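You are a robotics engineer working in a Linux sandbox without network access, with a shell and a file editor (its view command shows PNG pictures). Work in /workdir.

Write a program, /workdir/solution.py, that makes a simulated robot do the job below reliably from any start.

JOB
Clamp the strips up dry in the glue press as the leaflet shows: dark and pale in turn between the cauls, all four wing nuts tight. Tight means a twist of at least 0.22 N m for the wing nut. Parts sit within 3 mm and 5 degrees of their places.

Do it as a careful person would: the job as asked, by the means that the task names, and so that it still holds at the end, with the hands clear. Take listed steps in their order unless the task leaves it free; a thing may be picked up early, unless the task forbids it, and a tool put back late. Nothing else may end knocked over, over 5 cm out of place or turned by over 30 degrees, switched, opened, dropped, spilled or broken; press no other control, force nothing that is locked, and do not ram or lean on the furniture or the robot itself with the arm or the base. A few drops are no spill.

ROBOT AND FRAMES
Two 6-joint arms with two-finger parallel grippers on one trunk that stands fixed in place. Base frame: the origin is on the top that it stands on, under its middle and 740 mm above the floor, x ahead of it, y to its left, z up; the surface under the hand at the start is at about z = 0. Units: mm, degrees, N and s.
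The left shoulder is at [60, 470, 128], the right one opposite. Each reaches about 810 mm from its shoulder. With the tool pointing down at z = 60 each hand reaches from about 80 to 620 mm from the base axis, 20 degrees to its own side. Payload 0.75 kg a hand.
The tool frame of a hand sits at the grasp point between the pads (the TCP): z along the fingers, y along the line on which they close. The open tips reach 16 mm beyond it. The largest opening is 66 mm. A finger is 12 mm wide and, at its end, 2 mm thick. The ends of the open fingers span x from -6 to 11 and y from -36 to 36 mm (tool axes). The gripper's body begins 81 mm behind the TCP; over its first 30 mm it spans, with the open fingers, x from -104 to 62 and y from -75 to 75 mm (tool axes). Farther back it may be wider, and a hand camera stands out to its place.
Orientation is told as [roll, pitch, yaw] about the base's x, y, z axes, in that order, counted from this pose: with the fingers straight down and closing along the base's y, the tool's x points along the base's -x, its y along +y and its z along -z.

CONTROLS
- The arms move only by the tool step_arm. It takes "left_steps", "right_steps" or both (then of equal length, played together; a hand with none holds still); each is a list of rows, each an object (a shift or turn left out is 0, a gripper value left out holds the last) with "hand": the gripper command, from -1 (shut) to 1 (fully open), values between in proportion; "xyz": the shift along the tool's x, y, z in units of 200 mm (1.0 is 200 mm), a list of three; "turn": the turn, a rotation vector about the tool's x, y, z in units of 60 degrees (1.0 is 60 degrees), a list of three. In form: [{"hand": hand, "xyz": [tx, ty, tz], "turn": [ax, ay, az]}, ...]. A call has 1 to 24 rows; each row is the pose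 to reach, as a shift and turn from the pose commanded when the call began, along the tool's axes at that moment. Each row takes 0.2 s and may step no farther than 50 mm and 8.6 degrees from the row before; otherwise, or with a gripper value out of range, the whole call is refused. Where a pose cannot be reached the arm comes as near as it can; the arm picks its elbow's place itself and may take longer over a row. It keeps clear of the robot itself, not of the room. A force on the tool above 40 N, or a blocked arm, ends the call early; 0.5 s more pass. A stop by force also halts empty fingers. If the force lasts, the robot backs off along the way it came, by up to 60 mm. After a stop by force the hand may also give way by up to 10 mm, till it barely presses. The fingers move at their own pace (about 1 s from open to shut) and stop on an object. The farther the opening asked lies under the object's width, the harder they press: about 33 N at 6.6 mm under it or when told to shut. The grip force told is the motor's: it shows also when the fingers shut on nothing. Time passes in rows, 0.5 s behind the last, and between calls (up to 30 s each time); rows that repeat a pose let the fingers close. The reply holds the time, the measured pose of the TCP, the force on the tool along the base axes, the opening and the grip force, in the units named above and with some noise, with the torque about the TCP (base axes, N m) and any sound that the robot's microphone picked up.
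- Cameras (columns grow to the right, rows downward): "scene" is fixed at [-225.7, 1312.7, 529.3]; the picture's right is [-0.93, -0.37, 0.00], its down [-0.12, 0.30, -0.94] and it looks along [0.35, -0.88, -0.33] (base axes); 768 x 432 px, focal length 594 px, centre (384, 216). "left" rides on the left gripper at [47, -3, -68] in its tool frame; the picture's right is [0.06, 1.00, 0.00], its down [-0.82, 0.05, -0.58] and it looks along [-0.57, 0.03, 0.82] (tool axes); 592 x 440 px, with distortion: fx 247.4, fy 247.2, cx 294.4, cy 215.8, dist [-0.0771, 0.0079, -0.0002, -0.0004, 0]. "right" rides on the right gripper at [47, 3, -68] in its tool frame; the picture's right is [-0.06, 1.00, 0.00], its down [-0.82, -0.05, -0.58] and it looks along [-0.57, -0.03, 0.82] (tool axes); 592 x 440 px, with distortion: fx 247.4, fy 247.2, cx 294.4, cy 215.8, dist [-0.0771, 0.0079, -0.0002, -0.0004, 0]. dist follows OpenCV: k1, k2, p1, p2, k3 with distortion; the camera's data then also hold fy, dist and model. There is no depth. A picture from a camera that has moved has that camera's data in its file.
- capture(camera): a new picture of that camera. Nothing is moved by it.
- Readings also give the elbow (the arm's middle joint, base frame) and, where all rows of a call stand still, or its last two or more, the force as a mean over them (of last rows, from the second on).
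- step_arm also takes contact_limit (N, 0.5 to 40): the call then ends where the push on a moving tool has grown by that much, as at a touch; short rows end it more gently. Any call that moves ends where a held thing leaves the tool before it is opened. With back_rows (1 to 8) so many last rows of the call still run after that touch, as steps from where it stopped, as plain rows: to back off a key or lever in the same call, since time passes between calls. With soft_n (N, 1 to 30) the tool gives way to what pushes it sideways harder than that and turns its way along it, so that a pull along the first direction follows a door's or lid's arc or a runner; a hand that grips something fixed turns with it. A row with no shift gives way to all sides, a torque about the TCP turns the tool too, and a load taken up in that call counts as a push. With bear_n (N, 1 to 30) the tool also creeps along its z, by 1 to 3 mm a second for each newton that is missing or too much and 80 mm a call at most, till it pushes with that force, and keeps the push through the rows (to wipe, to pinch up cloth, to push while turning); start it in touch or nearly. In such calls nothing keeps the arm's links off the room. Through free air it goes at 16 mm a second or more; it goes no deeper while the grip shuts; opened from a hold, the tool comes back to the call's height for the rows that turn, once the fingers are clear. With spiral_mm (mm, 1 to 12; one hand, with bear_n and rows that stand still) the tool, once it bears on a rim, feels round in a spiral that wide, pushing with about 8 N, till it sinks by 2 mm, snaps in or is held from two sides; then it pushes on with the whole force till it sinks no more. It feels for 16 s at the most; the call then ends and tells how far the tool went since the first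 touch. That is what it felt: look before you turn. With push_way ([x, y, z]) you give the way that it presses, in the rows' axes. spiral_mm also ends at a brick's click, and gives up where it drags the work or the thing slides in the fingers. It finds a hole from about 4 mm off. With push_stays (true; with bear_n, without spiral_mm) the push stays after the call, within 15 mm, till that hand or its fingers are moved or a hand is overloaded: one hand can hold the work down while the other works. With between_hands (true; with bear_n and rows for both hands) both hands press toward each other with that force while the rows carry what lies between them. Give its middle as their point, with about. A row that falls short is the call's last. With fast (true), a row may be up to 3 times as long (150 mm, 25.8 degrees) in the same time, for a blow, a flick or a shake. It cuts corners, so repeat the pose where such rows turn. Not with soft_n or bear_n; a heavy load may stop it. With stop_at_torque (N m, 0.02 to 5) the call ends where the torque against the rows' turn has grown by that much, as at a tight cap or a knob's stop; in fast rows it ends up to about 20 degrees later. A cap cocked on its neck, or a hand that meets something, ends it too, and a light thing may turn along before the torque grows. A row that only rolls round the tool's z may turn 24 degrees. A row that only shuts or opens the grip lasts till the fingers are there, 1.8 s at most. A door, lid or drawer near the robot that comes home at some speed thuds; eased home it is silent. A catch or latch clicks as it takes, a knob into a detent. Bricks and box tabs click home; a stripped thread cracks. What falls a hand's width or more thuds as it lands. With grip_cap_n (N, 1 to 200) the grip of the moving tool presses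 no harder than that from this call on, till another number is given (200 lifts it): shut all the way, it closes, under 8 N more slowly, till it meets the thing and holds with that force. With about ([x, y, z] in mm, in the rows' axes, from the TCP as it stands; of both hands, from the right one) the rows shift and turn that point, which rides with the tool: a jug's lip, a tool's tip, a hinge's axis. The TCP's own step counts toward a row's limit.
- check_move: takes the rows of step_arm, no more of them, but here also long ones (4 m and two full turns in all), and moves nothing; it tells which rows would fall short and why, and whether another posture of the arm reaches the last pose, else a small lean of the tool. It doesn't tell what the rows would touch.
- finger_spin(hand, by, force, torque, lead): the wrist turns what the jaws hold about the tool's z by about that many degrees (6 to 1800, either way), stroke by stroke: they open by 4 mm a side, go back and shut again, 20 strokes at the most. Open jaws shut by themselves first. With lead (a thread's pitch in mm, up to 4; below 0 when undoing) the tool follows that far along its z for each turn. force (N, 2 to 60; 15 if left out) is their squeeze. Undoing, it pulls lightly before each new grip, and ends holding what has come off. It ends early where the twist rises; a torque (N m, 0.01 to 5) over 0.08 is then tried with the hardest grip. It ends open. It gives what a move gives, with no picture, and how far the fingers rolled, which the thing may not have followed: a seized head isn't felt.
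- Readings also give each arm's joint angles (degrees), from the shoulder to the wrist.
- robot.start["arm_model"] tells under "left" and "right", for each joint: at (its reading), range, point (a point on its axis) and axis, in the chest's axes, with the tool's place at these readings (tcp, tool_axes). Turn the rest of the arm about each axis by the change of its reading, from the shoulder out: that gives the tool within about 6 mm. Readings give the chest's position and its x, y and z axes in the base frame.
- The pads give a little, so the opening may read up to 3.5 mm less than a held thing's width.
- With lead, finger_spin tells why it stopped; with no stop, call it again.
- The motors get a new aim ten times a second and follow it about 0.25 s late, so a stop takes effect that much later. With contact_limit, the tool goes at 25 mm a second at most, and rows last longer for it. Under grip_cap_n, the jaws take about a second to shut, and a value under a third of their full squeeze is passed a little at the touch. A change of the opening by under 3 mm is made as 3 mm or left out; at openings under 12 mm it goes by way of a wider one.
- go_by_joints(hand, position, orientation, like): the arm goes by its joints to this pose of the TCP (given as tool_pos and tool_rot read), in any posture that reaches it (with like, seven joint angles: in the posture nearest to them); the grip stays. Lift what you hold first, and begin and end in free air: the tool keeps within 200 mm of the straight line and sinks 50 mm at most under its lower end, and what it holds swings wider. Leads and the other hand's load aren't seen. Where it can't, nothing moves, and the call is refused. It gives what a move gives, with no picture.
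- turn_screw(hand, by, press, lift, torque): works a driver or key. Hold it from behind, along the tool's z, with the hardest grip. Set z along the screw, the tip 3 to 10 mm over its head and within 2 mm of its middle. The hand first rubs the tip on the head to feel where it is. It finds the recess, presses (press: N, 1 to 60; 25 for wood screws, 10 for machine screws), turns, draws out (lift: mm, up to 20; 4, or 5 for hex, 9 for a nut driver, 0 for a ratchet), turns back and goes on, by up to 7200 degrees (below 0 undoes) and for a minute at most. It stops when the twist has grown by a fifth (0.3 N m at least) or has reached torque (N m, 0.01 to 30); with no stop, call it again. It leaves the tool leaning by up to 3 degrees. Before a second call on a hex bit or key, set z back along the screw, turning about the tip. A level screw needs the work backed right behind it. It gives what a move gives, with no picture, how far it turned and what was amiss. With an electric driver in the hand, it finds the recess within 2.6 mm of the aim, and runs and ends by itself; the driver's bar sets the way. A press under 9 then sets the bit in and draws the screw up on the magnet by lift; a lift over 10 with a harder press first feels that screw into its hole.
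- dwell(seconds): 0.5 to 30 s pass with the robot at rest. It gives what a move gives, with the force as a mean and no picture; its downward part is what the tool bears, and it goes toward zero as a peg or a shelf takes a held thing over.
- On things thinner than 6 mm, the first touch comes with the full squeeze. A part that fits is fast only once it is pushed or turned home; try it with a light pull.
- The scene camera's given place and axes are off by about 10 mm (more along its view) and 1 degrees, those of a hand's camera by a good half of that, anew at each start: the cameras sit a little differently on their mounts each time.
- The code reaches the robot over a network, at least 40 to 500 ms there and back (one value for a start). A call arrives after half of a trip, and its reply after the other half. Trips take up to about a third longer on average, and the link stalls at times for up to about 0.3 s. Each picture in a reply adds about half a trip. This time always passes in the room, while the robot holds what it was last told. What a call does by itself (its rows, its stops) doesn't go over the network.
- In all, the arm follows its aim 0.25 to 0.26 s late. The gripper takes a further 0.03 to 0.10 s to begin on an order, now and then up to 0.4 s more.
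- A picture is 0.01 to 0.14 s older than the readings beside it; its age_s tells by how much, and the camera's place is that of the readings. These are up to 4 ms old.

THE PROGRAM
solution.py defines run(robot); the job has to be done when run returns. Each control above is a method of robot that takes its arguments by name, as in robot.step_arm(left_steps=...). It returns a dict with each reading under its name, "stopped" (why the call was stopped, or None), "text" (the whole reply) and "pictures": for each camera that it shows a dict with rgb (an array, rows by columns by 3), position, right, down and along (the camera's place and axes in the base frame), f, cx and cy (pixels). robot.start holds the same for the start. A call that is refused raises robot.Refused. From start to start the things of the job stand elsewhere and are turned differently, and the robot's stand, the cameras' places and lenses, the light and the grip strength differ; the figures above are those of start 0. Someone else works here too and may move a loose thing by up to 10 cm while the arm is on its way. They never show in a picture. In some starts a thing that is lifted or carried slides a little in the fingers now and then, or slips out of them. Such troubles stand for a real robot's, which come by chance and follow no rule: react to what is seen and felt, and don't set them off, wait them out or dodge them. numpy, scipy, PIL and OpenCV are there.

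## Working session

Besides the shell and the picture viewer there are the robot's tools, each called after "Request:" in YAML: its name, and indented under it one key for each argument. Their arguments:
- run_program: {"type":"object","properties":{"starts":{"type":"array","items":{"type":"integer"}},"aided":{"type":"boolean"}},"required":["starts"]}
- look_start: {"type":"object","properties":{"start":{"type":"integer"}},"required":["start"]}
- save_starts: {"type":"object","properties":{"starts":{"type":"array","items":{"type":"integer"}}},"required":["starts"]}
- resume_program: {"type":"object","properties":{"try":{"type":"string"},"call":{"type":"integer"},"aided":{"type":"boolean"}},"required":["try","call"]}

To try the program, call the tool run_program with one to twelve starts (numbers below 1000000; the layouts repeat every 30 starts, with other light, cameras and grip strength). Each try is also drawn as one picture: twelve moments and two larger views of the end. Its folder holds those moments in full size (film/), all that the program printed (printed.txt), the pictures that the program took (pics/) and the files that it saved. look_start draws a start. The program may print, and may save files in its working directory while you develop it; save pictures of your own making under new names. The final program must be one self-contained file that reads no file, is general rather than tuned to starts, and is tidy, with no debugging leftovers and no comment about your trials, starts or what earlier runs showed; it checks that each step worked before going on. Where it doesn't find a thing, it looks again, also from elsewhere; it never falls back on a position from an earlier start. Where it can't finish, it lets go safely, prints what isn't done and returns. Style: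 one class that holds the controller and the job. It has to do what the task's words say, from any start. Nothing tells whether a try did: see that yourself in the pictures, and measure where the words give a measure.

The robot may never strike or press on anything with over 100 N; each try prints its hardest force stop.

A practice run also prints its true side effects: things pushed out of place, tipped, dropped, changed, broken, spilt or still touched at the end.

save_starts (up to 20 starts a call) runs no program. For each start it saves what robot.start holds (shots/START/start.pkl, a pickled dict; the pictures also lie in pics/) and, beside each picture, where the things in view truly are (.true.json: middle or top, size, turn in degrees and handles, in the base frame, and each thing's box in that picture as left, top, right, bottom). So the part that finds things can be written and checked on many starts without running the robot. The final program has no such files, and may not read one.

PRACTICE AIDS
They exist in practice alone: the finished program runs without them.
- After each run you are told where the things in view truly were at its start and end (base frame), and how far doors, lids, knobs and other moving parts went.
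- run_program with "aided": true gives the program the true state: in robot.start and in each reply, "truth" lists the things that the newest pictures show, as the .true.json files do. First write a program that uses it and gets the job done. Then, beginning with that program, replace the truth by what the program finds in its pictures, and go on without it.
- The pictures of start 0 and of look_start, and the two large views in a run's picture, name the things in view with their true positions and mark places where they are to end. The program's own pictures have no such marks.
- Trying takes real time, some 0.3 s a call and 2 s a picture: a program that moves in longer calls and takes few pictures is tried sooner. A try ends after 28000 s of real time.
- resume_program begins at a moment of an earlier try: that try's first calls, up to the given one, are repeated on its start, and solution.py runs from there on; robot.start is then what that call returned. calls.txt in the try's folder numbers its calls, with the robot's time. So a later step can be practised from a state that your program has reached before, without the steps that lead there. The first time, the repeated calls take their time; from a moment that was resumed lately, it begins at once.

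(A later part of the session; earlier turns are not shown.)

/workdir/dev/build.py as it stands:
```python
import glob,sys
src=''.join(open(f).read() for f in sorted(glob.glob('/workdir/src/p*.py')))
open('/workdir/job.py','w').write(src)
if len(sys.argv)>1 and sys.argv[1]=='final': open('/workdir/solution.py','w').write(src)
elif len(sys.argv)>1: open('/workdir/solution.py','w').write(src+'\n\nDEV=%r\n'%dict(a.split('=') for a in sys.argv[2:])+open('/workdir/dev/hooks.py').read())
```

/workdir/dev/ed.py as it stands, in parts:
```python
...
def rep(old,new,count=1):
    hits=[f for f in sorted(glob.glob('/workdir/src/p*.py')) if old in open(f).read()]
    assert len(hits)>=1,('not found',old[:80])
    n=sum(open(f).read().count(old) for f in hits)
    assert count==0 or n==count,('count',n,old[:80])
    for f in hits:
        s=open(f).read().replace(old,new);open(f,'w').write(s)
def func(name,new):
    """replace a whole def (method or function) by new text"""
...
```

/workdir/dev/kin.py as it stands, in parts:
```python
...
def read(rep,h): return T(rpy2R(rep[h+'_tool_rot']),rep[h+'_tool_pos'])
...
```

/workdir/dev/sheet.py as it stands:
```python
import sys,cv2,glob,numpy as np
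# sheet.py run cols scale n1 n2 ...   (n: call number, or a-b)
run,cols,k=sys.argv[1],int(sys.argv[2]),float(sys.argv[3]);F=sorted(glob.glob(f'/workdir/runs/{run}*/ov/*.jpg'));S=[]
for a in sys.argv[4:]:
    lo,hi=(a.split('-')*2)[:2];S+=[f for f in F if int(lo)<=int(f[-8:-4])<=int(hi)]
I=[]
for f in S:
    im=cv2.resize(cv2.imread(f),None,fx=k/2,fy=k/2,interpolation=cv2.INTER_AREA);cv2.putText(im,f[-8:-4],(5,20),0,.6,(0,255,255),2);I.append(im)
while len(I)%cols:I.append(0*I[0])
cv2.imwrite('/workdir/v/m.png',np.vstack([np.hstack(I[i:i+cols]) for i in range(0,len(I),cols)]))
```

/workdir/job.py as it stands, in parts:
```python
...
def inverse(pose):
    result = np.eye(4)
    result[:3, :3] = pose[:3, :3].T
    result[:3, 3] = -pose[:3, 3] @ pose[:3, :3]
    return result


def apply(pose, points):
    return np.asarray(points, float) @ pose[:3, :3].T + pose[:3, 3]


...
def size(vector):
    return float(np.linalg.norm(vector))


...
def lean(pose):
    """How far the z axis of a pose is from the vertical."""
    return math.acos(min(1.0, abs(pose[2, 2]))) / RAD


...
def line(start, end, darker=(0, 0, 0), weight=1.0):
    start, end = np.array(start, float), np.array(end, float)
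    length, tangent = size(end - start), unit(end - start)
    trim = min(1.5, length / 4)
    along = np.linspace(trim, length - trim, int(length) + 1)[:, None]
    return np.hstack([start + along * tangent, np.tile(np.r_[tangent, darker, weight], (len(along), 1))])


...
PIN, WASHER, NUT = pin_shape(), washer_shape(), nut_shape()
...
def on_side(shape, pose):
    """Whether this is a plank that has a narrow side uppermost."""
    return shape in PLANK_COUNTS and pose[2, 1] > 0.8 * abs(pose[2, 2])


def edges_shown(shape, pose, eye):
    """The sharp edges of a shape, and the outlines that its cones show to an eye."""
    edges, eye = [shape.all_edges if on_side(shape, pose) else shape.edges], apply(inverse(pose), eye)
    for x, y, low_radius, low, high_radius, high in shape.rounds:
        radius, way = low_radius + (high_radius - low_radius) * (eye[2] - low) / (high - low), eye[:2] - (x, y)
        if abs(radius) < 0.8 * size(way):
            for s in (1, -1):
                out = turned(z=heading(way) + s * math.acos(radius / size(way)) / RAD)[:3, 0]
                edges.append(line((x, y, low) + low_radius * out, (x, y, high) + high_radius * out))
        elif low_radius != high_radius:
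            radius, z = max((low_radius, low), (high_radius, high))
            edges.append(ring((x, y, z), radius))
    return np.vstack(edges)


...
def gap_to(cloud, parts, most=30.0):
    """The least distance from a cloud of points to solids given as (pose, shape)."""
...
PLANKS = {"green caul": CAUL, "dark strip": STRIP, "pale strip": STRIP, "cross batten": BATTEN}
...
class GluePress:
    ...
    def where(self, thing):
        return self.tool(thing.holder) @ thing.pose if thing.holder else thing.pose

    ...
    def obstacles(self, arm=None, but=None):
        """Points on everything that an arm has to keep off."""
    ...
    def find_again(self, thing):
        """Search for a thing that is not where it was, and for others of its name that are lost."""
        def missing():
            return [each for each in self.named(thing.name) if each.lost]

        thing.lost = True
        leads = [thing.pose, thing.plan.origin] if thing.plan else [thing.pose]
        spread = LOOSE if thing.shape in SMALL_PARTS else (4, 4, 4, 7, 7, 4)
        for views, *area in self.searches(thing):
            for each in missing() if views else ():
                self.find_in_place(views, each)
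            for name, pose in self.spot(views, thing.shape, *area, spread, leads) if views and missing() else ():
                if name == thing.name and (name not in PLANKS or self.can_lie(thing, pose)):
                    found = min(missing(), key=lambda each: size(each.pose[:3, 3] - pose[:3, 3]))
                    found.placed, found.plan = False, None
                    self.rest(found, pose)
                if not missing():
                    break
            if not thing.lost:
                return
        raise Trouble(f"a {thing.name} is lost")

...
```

```bash
cd /workdir; cat src/p9*.py
```

```text
    # --------------------------------------------------------------- steps

    def at_seat(self, name, seat):
        """The placed thing of this name that is at a seat, or None."""
        for thing in self.named(name):
            offset = np.abs(thing.pose[:3, 3] - (self.press.pose @ seat)[:3, 3])
            if thing.placed and (offset < (15, 15, 15 if name not in LAYERS else 9)).all():
                return thing
        return None

    def bring(self, name, seat, spins, grips, depth, spare=0.0, entries=None, enough=3.3):
        """Fetch a thing and start it on its way down to a seat on the press, which lies depth below the entry."""
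        goals = [make_goal(self.press.pose @ seat @ spin, depth + 22, spare) for spin in spins]
        plan = self.fetch(name, apply(self.press.pose, seat[:3, 3] * (1, 10, 1)), lambda thing: grips(thing, goals))
        seat = inverse(self.press.pose) @ plan.goal.pose
        entries = entries or (lambda plan: [shifted(self.press.pose @ seat, depth * UP)])
        shift = self.thread(plan.thing, lambda: entries(plan), enough)
        return plan, shifted(self.press.pose @ seat, shift)

    def leave(self, plan, pose, height, rise=25):
        """Lower a threaded thing to a height over its seat, and let it go."""
        self.lower(plan.thing, shifted(pose, height * UP), 8)
        self.let_go(plan, pose, rise)
        plan.thing.placed = True

    def check_seat(self, view, thing, spread):
        """See that a thing is where it was left; otherwise it counts as lost."""
        self.assume(thing, thing.pose, spread, thing.pivot)
        if not self.measure(view, thing):
            thing.lost = True
            raise Trouble(f"the {thing.name} is not seen in its place")

    def check_flat(self, view, plank, seat):
        """See that a plank lies right down on its seat; otherwise it has to be laid again."""
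        self.check_seat(view, plank, (1, 1, 2, 1, 1, 0.7))
        if abs(plank.pose[2, 3] - seat[2, 3]) > 3.5 or lean(plank.pose) > 8:
            plank.placed, plank.lost, plank.plan = False, True, None
            raise Trouble(f"the {plank.name} does not lie flat")
        self.rest(plank, frame((*plank.pose[:2, 3], seat[2, 3]), (0, 0, heading(plank.pose[:, 0]))), 1, 0.5)

    def inspect(self):
        """Look down on the press, and see how the top plank lies and how the pins stand in it."""
        centre = apply(self.press.pose, (0, 0, 100))
        arm = next((arm for arm in self.arms if self.held(arm)), self.nearest_arm(centre))
        view = self.peek(arm, centre, 170, slant=10, facing=0)
        planks = [thing for thing in self.things if thing.placed and thing.name in LAYERS]
        top = max(planks, key=lambda plank: plank.pose[2, 3], default=None)
        guided = top and self.measure(view, top) and top.pose[2, 3] > PRESS_TOP + 20
        for pin in self.named("guide pin"):
            if pin.placed:
                foot = min(apply(self.press.pose, [(*hole, PIN_TOP - 91) for hole in PIN_HOLES]),
                           key=lambda foot: size(foot - pin.pose[:3, 3]))
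                way, play = pin.pose[:3, 2], 1.5
                if guided:
                    way = min(apply(top.pose, top.shape.keys * (1, 1, 0)) - foot, key=size)
                    play = min(play, 0.5 / size(way) / RAD)
                pose = frame(foot, np.cross(UP, unit(way)) / RAD) @ frame((0, 0, 40))
                self.assume(pin, pose, (0.3, 0.3, 0.15, play, play, 0), (0, 0, -40))
                self.measure(view, pin)
        return view

    def set_pin(self, hole):
        seat = frame((*hole, PIN_TOP - 51))
        if not self.at_seat("guide pin", seat):
            spins = [turned(x=end) @ turned(z=spin) for end in (0, 180) for spin in range(0, 360, 15)]
            plan, pose = self.bring("guide pin", seat, spins, lambda pin, goals: (pin_grips(), goals), HOLE_DEPTH,
                                    enough=7)
            self.leave(plan, pose, -2, 35)
        pin = self.at_seat("guide pin", seat)
        self.check_seat(self.inspect(), pin, (0.4, 0.4, 1, 1.5, 1.5, 0))

    def plank_ways(self, plank, goals):
        """A plank that lies goes to the press; one on its narrow side is set down aslant, so that it topples."""
        if on_side(plank.shape, plank.pose):
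            return side_grips(plank.shape), self.table_goals(plank.shape, [(turned(x=48), range(0, 360, 15), 0)])
        return plank_grips(plank.shape), goals

    def pin_entries(self, plan):
        """A plank's poses as it meets the pins: both at once, or one after the other if they splay."""
        keys = plan.thing.shape.keys
        tops = sorted((np.r_[apply(pin.pose, (0, 0, 51))[:2], PIN_TOP] for pin in self.named("guide pin")),
                      key=lambda top: -top @ plan.goal.pose[:3, 0])
        level = turned(z=heading(tops[0] - tops[1]))
        if abs(size(tops[0] - tops[1]) - size(keys[0] - keys[1])) < 1.5 or PIN_TOP - plan.goal.pose[2, 3] < 20:
            return [shifted(level, np.mean(tops - apply(level, keys), 0))]
        slanted = [level @ turned(y=slant) for slant in (3.5, 2.5)]
        return [shifted(pose, top - apply(pose, key)) for pose, top, key in zip(slanted, tops, keys)]

    def stack(self, name, level):
        """Lay a plank over the pins; the top one steers them and all under it, so it is laid again if it is off."""
        shape = PLANKS[name]
        seat = frame((0, 0, level + shape.thickness / 2), (0, 0, 90))
        for tolerance in (2.2, 2.6, math.inf):
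            if not self.at_seat(name, seat):
                plan, pose = self.bring(name, seat, (turned(), turned(z=180)), self.plank_ways, PIN_TOP - level,
                                        min(32, PIN_TOP - level - 8), self.pin_entries)
                self.leave(plan, pose, plan.fall - 1)
            plank = self.at_seat(name, seat)
            self.check_flat(self.inspect(), plank, seat)
            if level + shape.thickness < STACK_TOP or size((plank.pose - self.press.pose)[:2, 3]) < tolerance:
                return
            plank.placed = False

    def lay_batten(self, y):
        seat = frame((0, y, STACK_TOP + BATTEN.thickness / 2))
        if not self.at_seat("cross batten", seat):
            plan, pose = self.bring("cross batten", seat, (turned(), turned(z=180)), self.plank_ways,
                                    STUD_TOP - STACK_TOP, 12)
            self.leave(plan, pose, plan.fall - 1)
        batten = self.at_seat("cross batten", seat)
        arm = self.nearest_arm(batten.pose[:3, 3])
        self.check_flat(self.peek(arm, batten.pose[:3, 3], 150, facing=-90 * arm.side), batten, seat)

    def set_washer(self, stud):
        seat = frame((*stud, (BATTEN_TOP + WASHER_TOP) / 2))
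        if not self.at_seat("washer", seat):
            plan, pose = self.bring("washer", seat, yawed(180, 15), lambda washer, goals: (washer_grips(), goals),
                                    STUD_TOP - BATTEN_TOP)
            self.leave(plan, pose, 2)
            self.check_seat(self.look(plan.arm), plan.thing, (0.5, 0.5, 2, 1, 1, 0))
        self.rest(self.at_seat("washer", seat), self.press.pose @ seat, 0.5)

    def nut_ways(self, nut, goals):
        """A nut that stands goes to its stud; one that lies is first stood up, or else taken to the bare table."""
        tipped = math.acos(min(1.0, nut.pose[2, 2])) / RAD
        if tipped < 45:
            return nut_grips(), goals
        lying = turned(z=-heading(nut.pose[:, 2])) @ shifted(nut.pose, -nut.pose[:3, 3])
        goals = self.table_goals(NUT, [(turned(y=short - tipped) @ lying, range(0, 360, 20), cost)
                                       for short, cost in ((0, 0), (12, 1), (24, 2), (ASLANT, 4), (80, 30))])
        # Past the ends of the rack the hand can lean far enough to set down a nut that it holds by the hub.
        for x, side in itertools.product((-28, 22), (1, -1)):
            spot = self.rack.pose @ frame((x, side * 133, RACK_TOP), (0, 0, -90 * side))
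            if all(size(other.pose[:3, 3] - spot[:3, 3]) > 55 for other in self.named("wing nut") if other is not nut):
                goals += [make_goal(spot @ pose, 35, 0, 2 * math.cos(spin * RAD) ** 2, False)
                          for spin in range(0, 360, 15)
                          for pose in resting(NUT, turned(y=ASLANT) @ turned(z=spin), range(-60, 61, 15))]
        return lying_grips(inverse(lying)), goals

    def set_nut(self, stud):
        """Put a nut on a stud and run it down to just over its washer."""
        seat = frame((*stud, STUD_TOP - 4.5))
        if not self.at_seat("wing nut", seat):
            plan, pose = self.bring("wing nut", seat, yawed(180, 15), self.nut_ways, 4.5, enough=2.6)
            self.leave(plan, pose, -1)
        nut = self.at_seat("wing nut", seat)
        nut.stud, nut.drags = stud, []
        nut.arm = min(self.arms, key=lambda arm: self.solve(arm, hand_pose(nut.pose[:3, 3]))[1])
        self.assume(nut, nut.pose, (0.5, 0.5, 1.5, 2, 2, 5))
        for _ in range(20):
            self.reach_nut(nut)
            to_go = (nut.pose[2, 3] - WASHER_TOP - 0.7) / PITCH * 360
            if to_go < 60 and nut.drags:
                return self.rise(nut.arm, 35)
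            self.spin(nut, np.clip(to_go, 30, 180))
        raise Trouble("the wing nut does not run down")

    def reach_nut(self, nut, behind=0):
        """Set the open fingers round a nut on its stud, so far behind its wing tips, with the wrist wound back."""
        def grip():
            centre = np.r_[nut.pose[:2, 3], nut.pose[2, 3] + 19]
            poses = [hand_pose(centre, heading(nut.pose[:, 0]) + behind + facing) for facing in (90, 270)]
            return min(poses, key=lambda pose: abs(joint_angles(arm.side, inverse(arm.base.pose) @ pose)[0][5]
                                                   - arm.offset[5] - arm.side * 70))

        arm = nut.arm
        if size(self.tool(arm)[:3, 3] - grip()[:3, 3]) < 4:
            self.roll(arm, arm.side * (arm.q[5] - self.joints_for(arm, grip())[5]), 22)
        else:
            self.travel(arm, grip(), WING_SPAN + 12)
        view = self.look(arm)
        self.measure(view, self.at_seat("washer", frame((*nut.stud, WASHER_TOP))))
        if self.trial(view, nut).match < SURE:
            # The fingers may have come off the wings in the last stroke.
            upright = self.press.pose @ frame((*nut.stud, min(nut.pose[2, 3], STUD_TOP - 4.5)))
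            poses = [nut.pose] + [upright @ spin for spin in yawed(90, 15)]
            nut.pose = max((self.confirm([view], nut, pose, (0.5, 0.5, 1, 1, 1, 6)) for pose in poses),
                           key=lambda fit: fit.match).pose
        if not self.measure(view, nut, SEEN, [(0.5, 0.5, 2, 3, 3, 20)]):
            nut.lost = True
            raise Trouble("the wing nut is not seen on its stud")
        self.settle(arm, grip(), 1.3, [np.zeros(3), (0, 15, 0)])

    def take_hold(self, nut, width):
        """Shut the fingers on a nut; return how far the wrist can turn it, which is 0 after a miss."""
        self.set_fingers(nut.arm, 0)
        return nut.arm.side * nut.arm.q[5] + 162 if -5 < nut.arm.width - width < 3 else 0

    def end_stroke(self, nut, went):
        self.set_fingers(nut.arm, WING_SPAN + 12)
        nut.pose = shifted(nut.pose @ turned(z=-went), -went / 360 * PITCH * UP)
        self.doubt(nut, (0.15, 0.15, 0.3, 0.7, 0.7, 6))

    def roll(self, arm, angle, pace, **options):
        """Turn the wrist clockwise, by pace a row; return the twist against that, infinite after a stop."""
        arm.way[5] = -arm.side * np.sign(angle)
        angles = [*np.linspace(0, angle, int(abs(angle) / pace) + 2)[1:], angle]
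        stopped = self.send(arm, [arm.command - arm.side * each * np.eye(6)[5] for each in angles], **options)
        return math.inf if stopped else arm.reply[arm.name + "_ft_torque"][2]

    def spin(self, nut, angle):
        """A quick stroke by the wing tips; tell whether the nut ran freely, with only the wrist's drag felt."""
        arm, angle, twist = nut.arm, min(angle, self.take_hold(nut, WING_SPAN)), math.inf
        start = arm.q[5]
        if angle > 0:
            twist = self.roll(arm, angle, 20 if nut.pose[2, 3] > WASHER_TOP + 0.5 else 7.9, stop_at_torque=0.22)
        self.end_stroke(nut, arm.side * (start - arm.q[5]))
        free = twist < np.median(nut.drags or [0.3]) + 0.25
        nut.drags += [twist] * bool(free)
        return free

    def creep(self, nut):
        """A slow stroke by the hub, where the fingers wedge against the wings; tell whether the nut was tight."""
        self.reach_nut(nut, 70)
        most, drag, twist, went = min(130, self.take_hold(nut, HUB)), np.median(nut.drags), 0.0, 0.0
        while went < most and twist < TIGHT:
            step = np.clip((TIGHT + 0.02 - twist) / TWIST_PER_DEGREE, 1.5, 5)
            twist, went = self.roll(nut.arm, step, 9) - drag, went + step
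        self.end_stroke(nut, max(0, went - 15))
        return TIGHT <= twist < math.inf and went < 40

    def tighten(self):
        """Draw the nuts down in turn, so that the battens stay level, till a whole round finds all of them tight."""
        nuts = [self.at_seat("wing nut", frame((*stud, WASHER_TOP))) for stud in STUDS]
        for stud, nut in zip(STUDS, nuts):
            if nut is None:
                self.set_nut(stud)
                return self.tighten()
        for loose in (nuts[:2], nuts[2:]):
            for nut in loose * 6:
                if nut in loose:
                    self.reach_nut(nut)
                    loose = loose if self.spin(nut, 180) else [each for each in loose if each is not nut]
        firm = 0
        for nut in nuts * 15:
            firm = firm + 1 if self.creep(nut) else 0
            if firm == len(nuts):
                return None
        raise Trouble("the wing nuts do not get tight")

    def empty_hands(self):
        """Lay aside what the hands still hold, note what they have lost, and raise them."""
        for arm in self.arms:
            thing = self.held(arm)
            if thing:
                self.send(arm, [arm.command] * 5)
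                if arm.width < thing.plan.width - 6:
                    thing.pose, thing.holder, thing.lost = self.where(thing), None, True
            if arm.at_work:
                self.set_fingers(arm, arm.asked if self.held(arm) else min(OPEN, max(arm.asked, arm.width + 8)))
                with contextlib.suppress(NoWay):
                    self.rise(arm, 30)
            if self.held(arm):
                self.lay_aside(thing)

    def recover(self):
        self.empty_hands()
        self.find_lost()

    def persist(self, step, *arguments):
        """Do a step; after a mishap, put things right and do it again."""
        for arm in self.arms:
            arm.tried = []
        for attempt in range(6):
            try:
                if attempt:
                    self.recover()
                return step(*arguments)
            except (Trouble, self.robot.Refused) as trouble:
                if attempt == 5:
                    raise
                print(f"Trying again, as {trouble}.")

    def steps(self):
        """The job in the leaflet's order: words, method and arguments."""
        yield "finding the parts", self.survey
        for hole in PIN_HOLES:
            yield "guide pins", self.set_pin, hole
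        level = PRESS_TOP
        for name in LAYERS:
            yield "stack of cauls and strips", self.stack, name, level
            level += PLANKS[name].thickness
        for y in (64, -64):
            yield "cross battens", self.lay_batten, y
        yield "washers", self.find_nuts
        for stud in STUDS:
            yield "washers", self.set_washer, stud
        for stud in STUDS:
            yield "wing nuts", self.set_nut, stud
        yield "tightening", self.tighten

    def work(self):
        steps = list(self.steps())
        try:
            while steps:
                self.persist(*steps[0][1:])
                steps.pop(0)
            print("Done: the strips are clamped up and all four wing nuts are tight.")
        except Exception as trouble:  # Whatever went wrong, the hands have to be emptied and cleared.
            print(f"Not done, as {trouble}: {', '.join(dict.fromkeys(step[0] for step in steps))}.")
            for _ in range(3):
                with contextlib.suppress(Trouble, self.robot.Refused):
                    self.empty_hands()
                    break
        for arm in self.arms:
            with contextlib.suppress(Trouble, self.robot.Refused):
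                self.park(arm)


def run(robot):
    GluePress(robot).work()
```

```bash
cd /workdir; grep -v "identify\|settle" runs/065_start45/log.txt | cut -c1-200 | head -90; ls runs/065_start45/ov
```

```text
   [788] recover
   [790] find_again washer [ 218.43 -110.7   131.11]
found washer 805 moved [-119.78 -120.85 -119.7 ] lean 80 placed False
== stage 18 persist ['set_washer', (42, -64)] call 805 wall 32 cpu 18
   [805] plan washer: none (0.1s)
   [805] plan washer: none (0.1s)
   [805] plan washer: right cost 1.4 gap 7.2 fall 0 open 39 | at [ 104. -231.   23.] lean 4 q6 71 str 263 -> at [ 354. -397.   26.] lean 4 q6 -15 str 333 (1.7s)
   [808] see washer: NO 0.18 n59 twist [ 0.71 -2.16  0.01 -0.01 -0.03  0.01]
   [808] find_again washer [  98.65 -231.54   11.4 ]
found washer 814 moved [ -55.02 -117.54   29.54] lean 59 placed False
   [814] plan washer: none (0.1s)
   [814] plan washer: none (0.1s)
   [814] plan washer: none (0.3s)
Trying again, as there is no way to take a washer.
   [814] recover
   [816] find_again washer [  43.63 -349.08   40.95]
found washer 836 moved [ 53.37  86.69 -28.46] lean 86 placed False
   [836] plan washer: none (0.0s)
   [836] plan washer: none (0.0s)
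   [836] plan washer: right cost 1.4 gap 5.3 fall 0 open 39 | at [ 105. -259.   22.] lean 27 q6 55 str 296 -> at [ 358. -397.   23.] lean 27 q6 20 str 401 (0.9s)
   [839] see washer: ok 0.54 n50 twist [-1.13 -2.85 -0.08  0.03 -0.57  0.01]
   [841] see washer: NO 0.38 n61 twist [ 0.03  0.1  -0.1   0.03 -0.23  0.02]
Trying again, as the washer is not where it was.
   [841] recover
   [843] find_again washer [  95.86 -265.17   12.46]
found washer 849 moved [-50.   -86.16  28.31] lean 62 placed False
   [849] plan washer: none (0.1s)
   [849] plan washer: none (0.1s)
   [849] plan washer: none (0.4s)
Trying again, as there is no way to take a washer.
   [849] recover
   [851] find_again washer [  45.87 -351.33   40.77]
found washer 861 moved [-43.46 -27.75 -28.23] lean 71 placed False
   [861] plan washer: none (0.0s)
   [861] plan washer: none (0.0s)
   [861] plan washer: none (0.3s)
Trying again, as there is no way to take a washer.
   [861] recover
   [863] find_again washer [   2.41 -379.08   12.53]
found washer 874 moved [103.88  -0.83  -2.84] lean 75 placed False
   [874] plan washer: none (0.0s)
   [874] plan washer: none (0.0s)
   [874] plan washer: none (0.3s)
Trying again, as there is no way to take a washer.
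   [874] recover
   [876] find_again washer [ 106.29 -379.91    9.7 ]
found washer 888 moved [-0.48 -0.08 -2.33] lean 78 placed False
   [888] plan washer: none (0.0s)
   [888] plan washer: none (0.0s)
   [888] plan washer: none (0.3s)
Not done, as there is no way to take a washer: washers, wing nuts, tightening.
end: stage 18 call 892 pics 40 wall 222 cpu 138
0793.jpg
0795.jpg
0797.jpg
0799.jpg
0801.jpg
0803.jpg
0805.jpg
0808.jpg
0810.jpg
0812.jpg
0814.jpg
0818.jpg
0820.jpg
0822.jpg
0824.jpg
0826.jpg
0828.jpg
0831.jpg
0834.jpg
0836.jpg
0839.jpg
0841.jpg
0845.jpg
0847.jpg
0849.jpg
0853.jpg
0855.jpg
0857.jpg
0859.jpg
0861.jpg
0865.jpg
0867.jpg
0869.jpg
0871.jpg
0874.jpg
0878.jpg
0881.jpg
0883.jpg
0885.jpg
0888.jpg
```

```bash
cd /workdir/dev; python3 sheet.py 065_start45 3 0.45 793 795 797 799 801 803 805 808 810; grep -n "identify" ../runs/065_start45/log.txt | head -20 | cut -c1-200; grep -v "identify\|settle" ../runs/062_start45/log.txt | awk '/stage 18/,0' | head -30 | cut -c1-200
```

```text
3:   [797] identify washer 0.74 n225 [ 218.49 -110.47  130.23] lean 1 roll 1 [161.5 164.5 161.5]
4:   [797] identify washer 0.74 n224 [ 218.49 -110.46  130.2 ] lean 1 roll 1 [161.5 164.5 161.5]
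5:   [797] identify washer 0.54 n139 [ 188.8  -163.43   27.84] lean 7 roll -4 [150.  150.  141.5]
6:   [797] identify washer 0.74 n225 [ 218.48 -110.48  130.35] lean 1 roll -1 [160. 162. 159.]
7:   [797] identify washer 0.82 n41 [ 102.93 -110.91    8.85] lean 63 roll -51 [77.  71.  62.5]
8:   [797] identify washer 0.82 n39 [103.4  -93.04   9.25] lean 63 roll -51 [77.5 71.  62. ]
9:   [797] identify None 0.87 n32 [ 106.93 -190.7    13.19] lean 61 roll -50 [89.5 85.5 80. ]
10:   [797] identify washer 0.81 n38 [103.75 -75.82   9.38] lean 63 roll -51 [79.5 73.5 63. ]
11:   [797] identify None 0.74 n33 [ 288.77 -164.3   144.7 ] lean 53 roll -46 [109.5 109.5 105. ]
12:   [797] identify None 0.87 n33 [ 103.76 -204.45   12.46] lean 60 roll -50 [84.5 80.  75. ]
13:   [797] identify washer 0.87 n36 [ 103.55 -231.95   12.72] lean 60 roll -50 [77.5 73.5 69.5]
14:   [797] identify None 0.82 n34 [104.87 -21.26  10.43] lean 62 roll -51 [72.5 66.  57.5]
15:   [797] identify None 0.81 n35 [104.3  -39.29  10.11] lean 62 roll -51 [77.  70.  61.5]
16:   [797] identify None 0.81 n35 [ 102.89 -128.88    8.85] lean 63 roll -51 [74. 68. 61.]
17:   [797] identify washer 0.87 n38 [ 113.8 -218.2   30.4] lean 60 roll -50 [76. 72. 68.]
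18:   [797] identify None 0.87 n34 [ 117.05 -180.69   31.04] lean 61 roll -50 [90. 85. 79.]
19:   [805] identify washer 0.55 n86 [  98.65 -231.54   11.4 ] lean 80 roll -56 [43.  38.5 31. ]
27:   [814] identify washer 0.71 n60 [  98.43 -230.84   -4.66] lean 86 roll -57 [52.5 48.  40.5]
28:   [814] identify washer 0.87 n44 [  43.64 -349.08   40.94] lean 59 roll -49 [66.5 73.  80. ]
29:   [814] identify washer 0.85 n40 [  32.4  -359.13   24.  ] lean 59 roll -49 [66.5 73.5 80. ]
== stage 18 persist ['set_washer', (42, -64)] call 788 wall 1576 cpu 360
   [788] plan washer: none (1.4s)
   [788] plan washer: none (0.7s)
   [788] plan washer: none (7.3s)
Trying again, as there is no way to take a washer.
   [788] recover
   [790] find_again washer [ 218.43 -110.7   131.11]
found washer 797 moved [ 0.11  0.19 -0.77] lean 1 placed False
   [797] plan washer: none (1.4s)
   [797] plan washer: none (0.8s)
   [797] plan washer: none (5.9s)
Trying again, as there is no way to take a washer.
   [797] recover
   [799] find_again washer [ 218.53 -110.5   130.34]
found washer 805 moved [ 0.02  0.02 -0.08] lean 1 placed False
   [805] plan washer: none (1.2s)
   [805] plan washer: none (0.7s)
   [805] plan washer: none (6.3s)
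Trying again, as there is no way to take a washer.
   [805] recover
   [807] find_again washer [ 218.55 -110.48  130.26]
found washer 813 moved [ 0.    0.02 -0.05] lean 1 placed False
   [813] plan washer: none (1.3s)
   [813] plan washer: none (0.7s)
   [813] plan washer: none (6.8s)
Trying again, as there is no way to take a washer.
   [813] recover
   [815] find_again washer [ 218.55 -110.47  130.2 ]
found washer 821 moved [-0.04 -0.06  0.06] lean 1 placed False
   [821] plan washer: none (1.4s)
```

View /workdir/v/m.png

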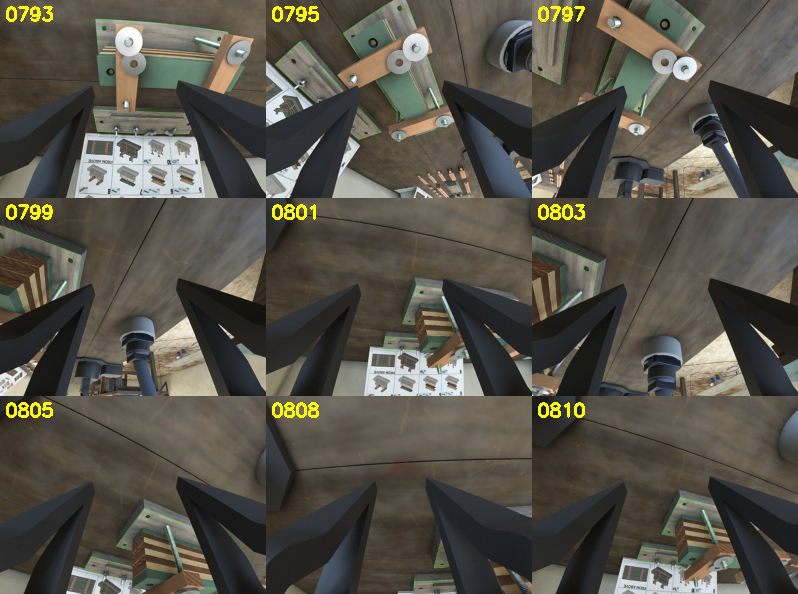

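```bash
cd /workdir; grep -h "identify washer" runs/064_start39/log.txt | head -8 | cut -c1-140; cat dev/t3.py; cat dev/ed.py; cat dev/t5.py
```

```text
   [755] identify washer 0.68 n212 [444.2  115.83  30.46] lean 56 roll -47 [104.  103.5 102. ]
   [755] identify washer 0.67 n212 [444.19 115.83  30.46] lean 56 roll -47 [104.  103.5 102. ]
__name__='x';exec(open('t1.py').read())
import json
class Fake:
    def __init__(f,run):
        f.files=sorted((x for x in glob.glob(f'/workdir/runs/{run}/pics/*.png') if not os.path.basename(x).startswith('000')),key=lambda x:int(os.path.basename(x).split('_')[0]))
        f.calls=[int(l.split()[0]) for l in open(f'/workdir/runs/{run}/calls.txt') if 'capture' in l]
        assert len(f.files)==len(f.calls),(len(f.files),len(f.calls))
    def capture(f,camera):
        p=json.load(open(f.file[:-4]+'.json'));p['rgb']=cv2.imread(f.file)[...,::-1];return {'pictures':{camera:p}}
def views(s,run,calls):
    s.robot=Fake(run);V=[]
    for c in calls:
        s.robot.file=s.robot.files[s.robot.calls.index(c)];arm=s.arms['right' in s.robot.file];arm.width=66;V.append(s.look(arm))
    return V
import glob
def rep(old,new,count=1):
    hits=[f for f in sorted(glob.glob('/workdir/src/p*.py')) if old in open(f).read()]
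    assert len(hits)>=1,('not found',old[:80])
    n=sum(open(f).read().count(old) for f in hits)
    assert count==0 or n==count,('count',n,old[:80])
    for f in hits:
        s=open(f).read().replace(old,new);open(f,'w').write(s)
def func(name,new):
    """replace a whole def (method or function) by new text"""
    import re
    for f in sorted(glob.glob('/workdir/src/p*.py')):
        s=open(f).read();m=re.search(r'^( *)(@staticmethod\n *)?def '+name+r'\(',s,re.M)
        if m:
            ind=len(m.group(1));L=s[m.start():].split('\n');k=2 if m.group(2) else 1
            while k<len(L) and (not L[k].strip() or len(L[k])-len(L[k].lstrip())>ind):k+=1
            tail='\n'.join(L[k:]);new=new.strip('\n')
            open(f,'w').write(s[:m.start()]+(new+('\n\n' if ind and (tail.startswith(' ') or not tail) else '\n\n\n') if new else '')+tail);return
    raise KeyError(name)
exec(open('t3.py').read())
import re
for run in sys.argv[1:]:
    d=f'/workdir/runs/{run}';n1=os.path.basename(glob.glob(d+'/state_01_*')[0])[:-4];n1=sorted(os.path.basename(x)[:-4] for x in glob.glob(d+'/state_01_*'))
    n1=min(n1,key=lambda x:int(x.split('_')[2]));s=ls(run,n1);last=int(n1.split('_')[2]);F=Fake(run)
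    cs=[c for c in F.calls if last-70<c<=last];cs=[c for c in cs if abs(json.load(open(F.files[F.calls.index(c)][:-4]+'.json'))['along'][2])>0.2]
    V=views(s,run,cs);P=[t for t in s.things if t.shape in PLANK_COUNTS];keep=s.things;s.things=[s.press,s.rack];out=[]
    for sh in (STRIP,BATTEN):
        C=s.scan(V,sh,sh.rests,*WHOLE_TABLE,14,0.1,2.5)
        out.append([next((k for k,c in enumerate(C) if size(c[:2,3]-t.pose[:2,3])<5),'X') for t in P if (t.shape is BATTEN)==(sh is BATTEN)])
    print(run,len(V),out,end=' ')
    f=sorted(glob.glob(d+'/state_14_*'),key=lambda x:int(x[:-4].split('_')[-1]));g=sorted(glob.glob(d+'/state_13_*'),key=lambda x:int(x[:-4].split('_')[-1]))
    if f:
        a,b=int(g[0][:-4].split('_')[-1]),int(f[0][:-4].split('_')[-1]);s=ls(run,os.path.basename(f[0])[:-4]);N=s.named('wing nut')
        for t in N:t.lost=True
        V=views(s,run,[c for c in F.calls if a<c<=b][:4])
        C=s.scan(V,NUT,[shifted(p,18*UP) for p in NUT.rests],s.rack.pose[:2,3],(85,185),14,0.1,1.25)
        print('nuts',[next(((k,round(size(turn_between(c,t.pose)))) for k,c in enumerate(C) if size(apply(c,NUT.centre)-apply(t.pose,NUT.centre))<7),'X') for t in N],end='')
    print(flush=True)
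```

```bash
cd /workdir/dev; cat > e.py <<'EOF'
exec(open('ed.py').read())
rep('''    edges, eye = [shape.all_edges if on_side(shape, pose) else shape.edges], apply(inverse(pose), eye)
''','''    edges, eye = [shape.all_edges if on_side(shape, pose) else shape.edges], apply(inverse(pose), eye)
    if shape is WASHER and abs(eye[2]) < 0.25 * size(eye):
        # Seen edge on, it would match any line.
        return shape.edges[:0]
''')
func('can_lie','''
    def can_lie(self, thing, pose):
        """A part is not inside anything, and unless it is right down on the table something has to bear it."""
        shape, others = thing.shape, [(self.where(each), each.shape) for each in self.things if not each.lost]
        tilted = shape is not NUT and 12 < lean(pose) < (91 if shape is WASHER else 80)
        aloft = tilted or apply(pose, shape.corners)[:, 2].min() > 6
        return (gap_to(apply(pose, [shape.centre]), others) > -1
                and not (aloft and gap_to(self.obstacles(but=thing), [(pose, shape)]) > 8))
''')
rep("if name == thing.name and (name not in PLANKS or self.can_lie(thing, pose)):","if name == thing.name and self.can_lie(thing, pose):")
EOF
python3 e.py; python3 build.py; python3 lint.py; cat t1.py | head -30
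```

```text
unused def run
2062 lines
exec(open('ld.py').read())
def ls(run,name):
    st=Up(open(f'/workdir/runs/{run}/{name}.pkl','rb')).load();s=GluePress.__new__(GluePress);vars(s).update(st)
    for t in s.things: vars(t).setdefault('least',SEEN)
    return s
if __name__=='__main__':
  for run,name,nm in (('062_start45','state_17_797','washer'),('062_start47','state_02_202','guide pin')):
    s=ls(run,name)
    for t in s.things: t.lost=False
    t=[x for x in s.named(nm) if not x.placed][0];print(t.pose[:3,3],lean(t.pose), s.level(t.pose[:3,3]))
    if nm=='washer':
        goals=[make_goal(s.press.pose@frame((42,-64,129.5))@sp,35) for sp in yawed(180,15)];ways=lambda t:(washer_grips(),goals)
    else:
        goals=[make_goal(s.press.pose@frame((0,-88,57.5))@turned(x=e)@turned(z=sp),44) for e in (0,180) for sp in range(0,360,15)];ways=lambda t:(pin_grips(),goals)
    s.approach=lambda p:True
    def slide(p): print('slide',p.goal.pose[:3,3]-p.thing.pose[:3,3],'open',p.opening,'gap',p.gap,lean(p.thing.pose@p.grip)); p.thing.pose=p.goal.pose
    s.slide=slide
    for k in range(3):
        t0=time.time()
        try: p=s.choose(nm,t.pose[:3,3],ways)
        except Trouble as e: print(e,time.time()-t0);break
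        print('plan',p and (p.cost,p.gap,p.opening,p.goal.final,(t.pose@p.grip)[:3,3],heading((t.pose@p.grip)[:,1]),lean(t.pose@p.grip)),time.time()-t0)
        if p:break
```

```bash
cd /workdir/dev; python3 build.py dev resume=/workdir/runs/062_start45/state_17_788.pkl recover=1 last=18
```

```text
(no output)
```

Request:
resume_program:
  try: "062_start45"
  call: 788

```text
start 45: the program ran to its end; ended at 1654 s after 36 calls; force stops 0; side effects: none; picture: runs/066_start45/film.png
truly, at the start (base frame, mm): green caul middle [288.0, 136.0, 6.0], turned 0.0 degrees; dark strip middle [276.0, 207.0, 5.0], turned 5.0 degrees; pale strip middle [324.0, -319.0, 5.0], turned -1.0 degrees; dark strip middle [296.0, 294.0, 5.0], turned -1.0 degrees; pale strip middle [318.0, -409.0, 5.0], turned 3.0 degrees; dark strip middle [367.0, 391.0, 5.0], turned 8.0 degrees; pale strip middle [365.0, -486.0, 5.0], turned 0.0 degrees; green caul middle [285.0, -225.0, 6.0], turned 1.0 degrees; cross batten middle [341.0, 15.0, 8.0], turned -81.0 degrees; cross batten middle [344.0, -128.0, 8.0], turned -88.0 degrees; guide pin middle [448.0, 90.0, 54.0], turned -90.0 degrees; guide pin middle [448.0, -190.0, 54.0], turned -90.0 degrees; wide washer middle [420.0, 43.0, 28.0], turned -90.0 degrees; wide washer middle [420.0, -19.0, 28.0], turned -90.0 degrees; wide washer middle [420.0, -81.0, 28.0], turned -90.0 degrees; wide washer middle [420.0, -143.0, 28.0], turned -90.0 degrees
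truly, at the end (base frame, mm): green caul middle [243.0, -49.0, 106.0], turned 90.0 degrees; dark strip middle [243.0, -50.0, 45.0], turned -90.0 degrees; pale strip middle [243.0, -50.0, 55.0], turned 90.0 degrees; dark strip middle [243.0, -50.0, 65.0], turned -90.0 degrees; pale strip middle [243.0, -50.0, 75.0], turned 90.0 degrees; dark strip middle [243.0, -50.0, 85.0], turned -89.0 degrees; pale strip middle [243.0, -49.0, 95.0], turned 90.0 degrees; green caul middle [243.0, -49.0, 34.0], turned 90.0 degrees; cross batten middle [242.0, 15.0, 120.0], turned 180.0 degrees; cross batten middle [243.0, -113.0, 120.0], turned -180.0 degrees; guide pin middle [244.0, -138.0, 57.0], turned -168.0 degrees; wide washer middle [285.0, 14.0, 130.0], turned -113.0 degrees; wide washer middle [285.0, -114.0, 129.0], turned 4.0 degrees; wing nut middle [474.0, 34.0, 27.0], turned -85.0 degrees; wing nut middle [485.0, -30.0, 27.0], turned 88.0 degrees; wing nut middle [470.0, -81.0, 30.0], turned 0.0 degrees
found washer 797 moved [ 0.11  0.2  -0.84] lean 1 placed False
end: stage 19 call 824 pics 10 wall 54 cpu 28
```

```bash
cd /workdir/dev; python3 build.py dev resume=/workdir/runs/062_start40/state_06_259.pkl recover=1 last=7
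```

```text
(no output)
```

Request:
resume_program:
  try: "062_start40"
  call: 259

```text
start 40: the program ran to its end; ended at 828 s after 73 calls; force stops 0; side effects: none; picture: runs/067_start40/film.png
truly, at the start (base frame, mm): green caul middle [332.0, 182.0, 6.0], turned -12.0 degrees; dark strip middle [341.0, 271.0, 5.0], turned 1.0 degrees; pale strip middle [338.0, -260.0, 5.0], turned 0.0 degrees; dark strip middle [296.0, 365.0, 5.0], turned -2.0 degrees; pale strip middle [334.0, -343.0, 5.0], turned 9.0 degrees; dark strip middle [316.0, 480.0, 5.0], turned -20.0 degrees; pale strip middle [505.0, -461.0, 5.0], turned -176.0 degrees; green caul middle [303.0, -180.0, 6.0], turned 9.0 degrees; cross batten middle [547.0, 287.0, 8.0], turned 84.0 degrees; cross batten middle [506.0, -251.0, 8.0], turned -84.0 degrees; guide pin middle [499.0, 140.0, 54.0], turned -88.0 degrees; guide pin middle [509.0, -140.0, 54.0], turned -88.0 degrees; wide washer middle [473.0, 92.0, 28.0], turned -88.0 degrees; wide washer middle [475.0, 30.0, 28.0], turned -88.0 degrees; wide washer middle [477.0, -32.0, 28.0], turned -88.0 degrees; wide washer middle [479.0, -94.0, 28.0], turned -88.0 degrees
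truly, at the end (base frame, mm): green caul middle [294.0, 0.0, 34.0], turned -90.0 degrees; dark strip middle [294.0, 0.0, 45.0], turned -90.0 degrees; pale strip middle [294.0, 1.0, 55.0], turned 90.0 degrees; dark strip middle [356.0, 38.0, 64.0], turned -29.0 degrees; pale strip middle [334.0, -343.0, 5.0], turned 9.0 degrees; dark strip middle [316.0, 480.0, 5.0], turned -20.0 degrees; pale strip middle [505.0, -461.0, 5.0], turned -176.0 degrees; green caul middle [304.0, -181.0, 6.0], turned 8.0 degrees; cross batten middle [547.0, 287.0, 8.0], turned 84.0 degrees; cross batten middle [506.0, -251.0, 8.0], turned -84.0 degrees; guide pin middle [294.0, 89.0, 57.0], turned -34.0 degrees; guide pin middle [294.0, -87.0, 57.0], turned -124.0 degrees; wide washer middle [473.0, 92.0, 28.0], turned -88.0 degrees; wide washer middle [475.0, 30.0, 28.0], turned -88.0 degrees; wide washer middle [477.0, -32.0, 28.0], turned -88.0 degrees; wide washer middle [479.0, -94.0, 28.0], turned -88.0 degrees
Traceback (most recent call last):
  File "solution.py", line 2227, in run
    if DEV.get('recover'): job.recover()
                           ~~~~~~~~~~~^^
  File "solution.py", line 2101, in recover
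    s.log('recover'); return super().recover()
            
>>                                          ~~~~~~~~~~~~~~~~~~^^^^^^^
  File "solution.py", line 1459, in find_again
    raise Trouble(f"a {thing.name} is lost")
<run_path>.Trouble: a dark strip is lost

end: stage 0 call 332 pics 31 wall 521 cpu 461
```

```bash
cd /workdir; grep -v "settle" runs/067_start40/log.txt | cut -c1-170 | head -40; ls runs/067_start40/ov | head -5; cd dev; python3 sheet.py 067_start40 2 0.7 $(ls ../runs/067_start40/ov | head -4 | sed 's/.jpg//;s/^0*//')
```

```text
   [259] recover
   [262] find_again dark strip [309.73  17.66 191.12]
   [268] identify pale strip 0.77 n470 [296.15   3.33  54.68] lean 4 roll -0 [164. 140. 103.]
   [300] identify pale strip 0.79 n404 [295.6    3.62  56.21] lean 0 roll 0 [168. 147. 108.]
   [332] identify pale strip 0.78 n391 [296.35   3.86  55.73] lean 2 roll 0 [191. 163. 128.]
Traceback (most recent call last):
  File "solution.py", line 2227, in run
    if DEV.get('recover'): job.recover()
                           ~~~~~~~~~~~^^
  File "solution.py", line 2101, in recover
    s.log('recover'); return super().recover()
                             ~~~~~~~~~~~~~~~^^
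  File "solution.py", line 2008, in recover
    self.find_lost()
    ~~~~~~~~~~~~~~^^
  File "solution.py", line 1476, in find_lost
    self.find_again(thing)
    ~~~~~~~~~~~~~~~^^^^^^^
  File "solution.py", line 2188, in find_again
    s.log('find_again', thing.name, thing.pose[:3, 3]); p = thing.pose; had = thing.plan; super().find_again(thing)
                                                                                          ~~~~~~~~~~~~~~~~~~^^^^^^^
  File "solution.py", line 1459, in find_again
    raise Trouble(f"a {thing.name} is lost")
<run_path>.Trouble: a dark strip is lost

>>                                          ~~~~~~~~~~~~~~~~~~^^^^^^^
  File "solution.py", line 1459, in find_again
    raise Trouble(f"a {thing.name} is lost")
<run_path>.Trouble: a dark strip is lost

end: stage 0 call 332 pics 31 wall 521 cpu 461
0264.jpg
0266.jpg
0268.jpg
0271.jpg
0274.jpg
```

View /workdir/v/m.png

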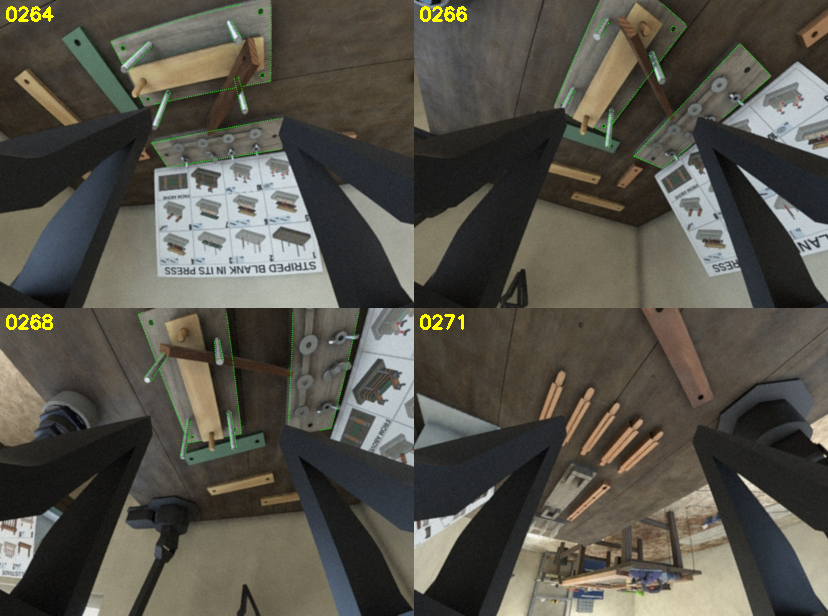

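```bash
cd /workdir/dev; python3 build.py final; python3 lint.py; cp -r ../src ../src_067; wc ../solution.py; grep -c DEV ../solution.py
```

```text
unused def run
2062 lines
  2061  13668 110361 ../solution.py
0
```

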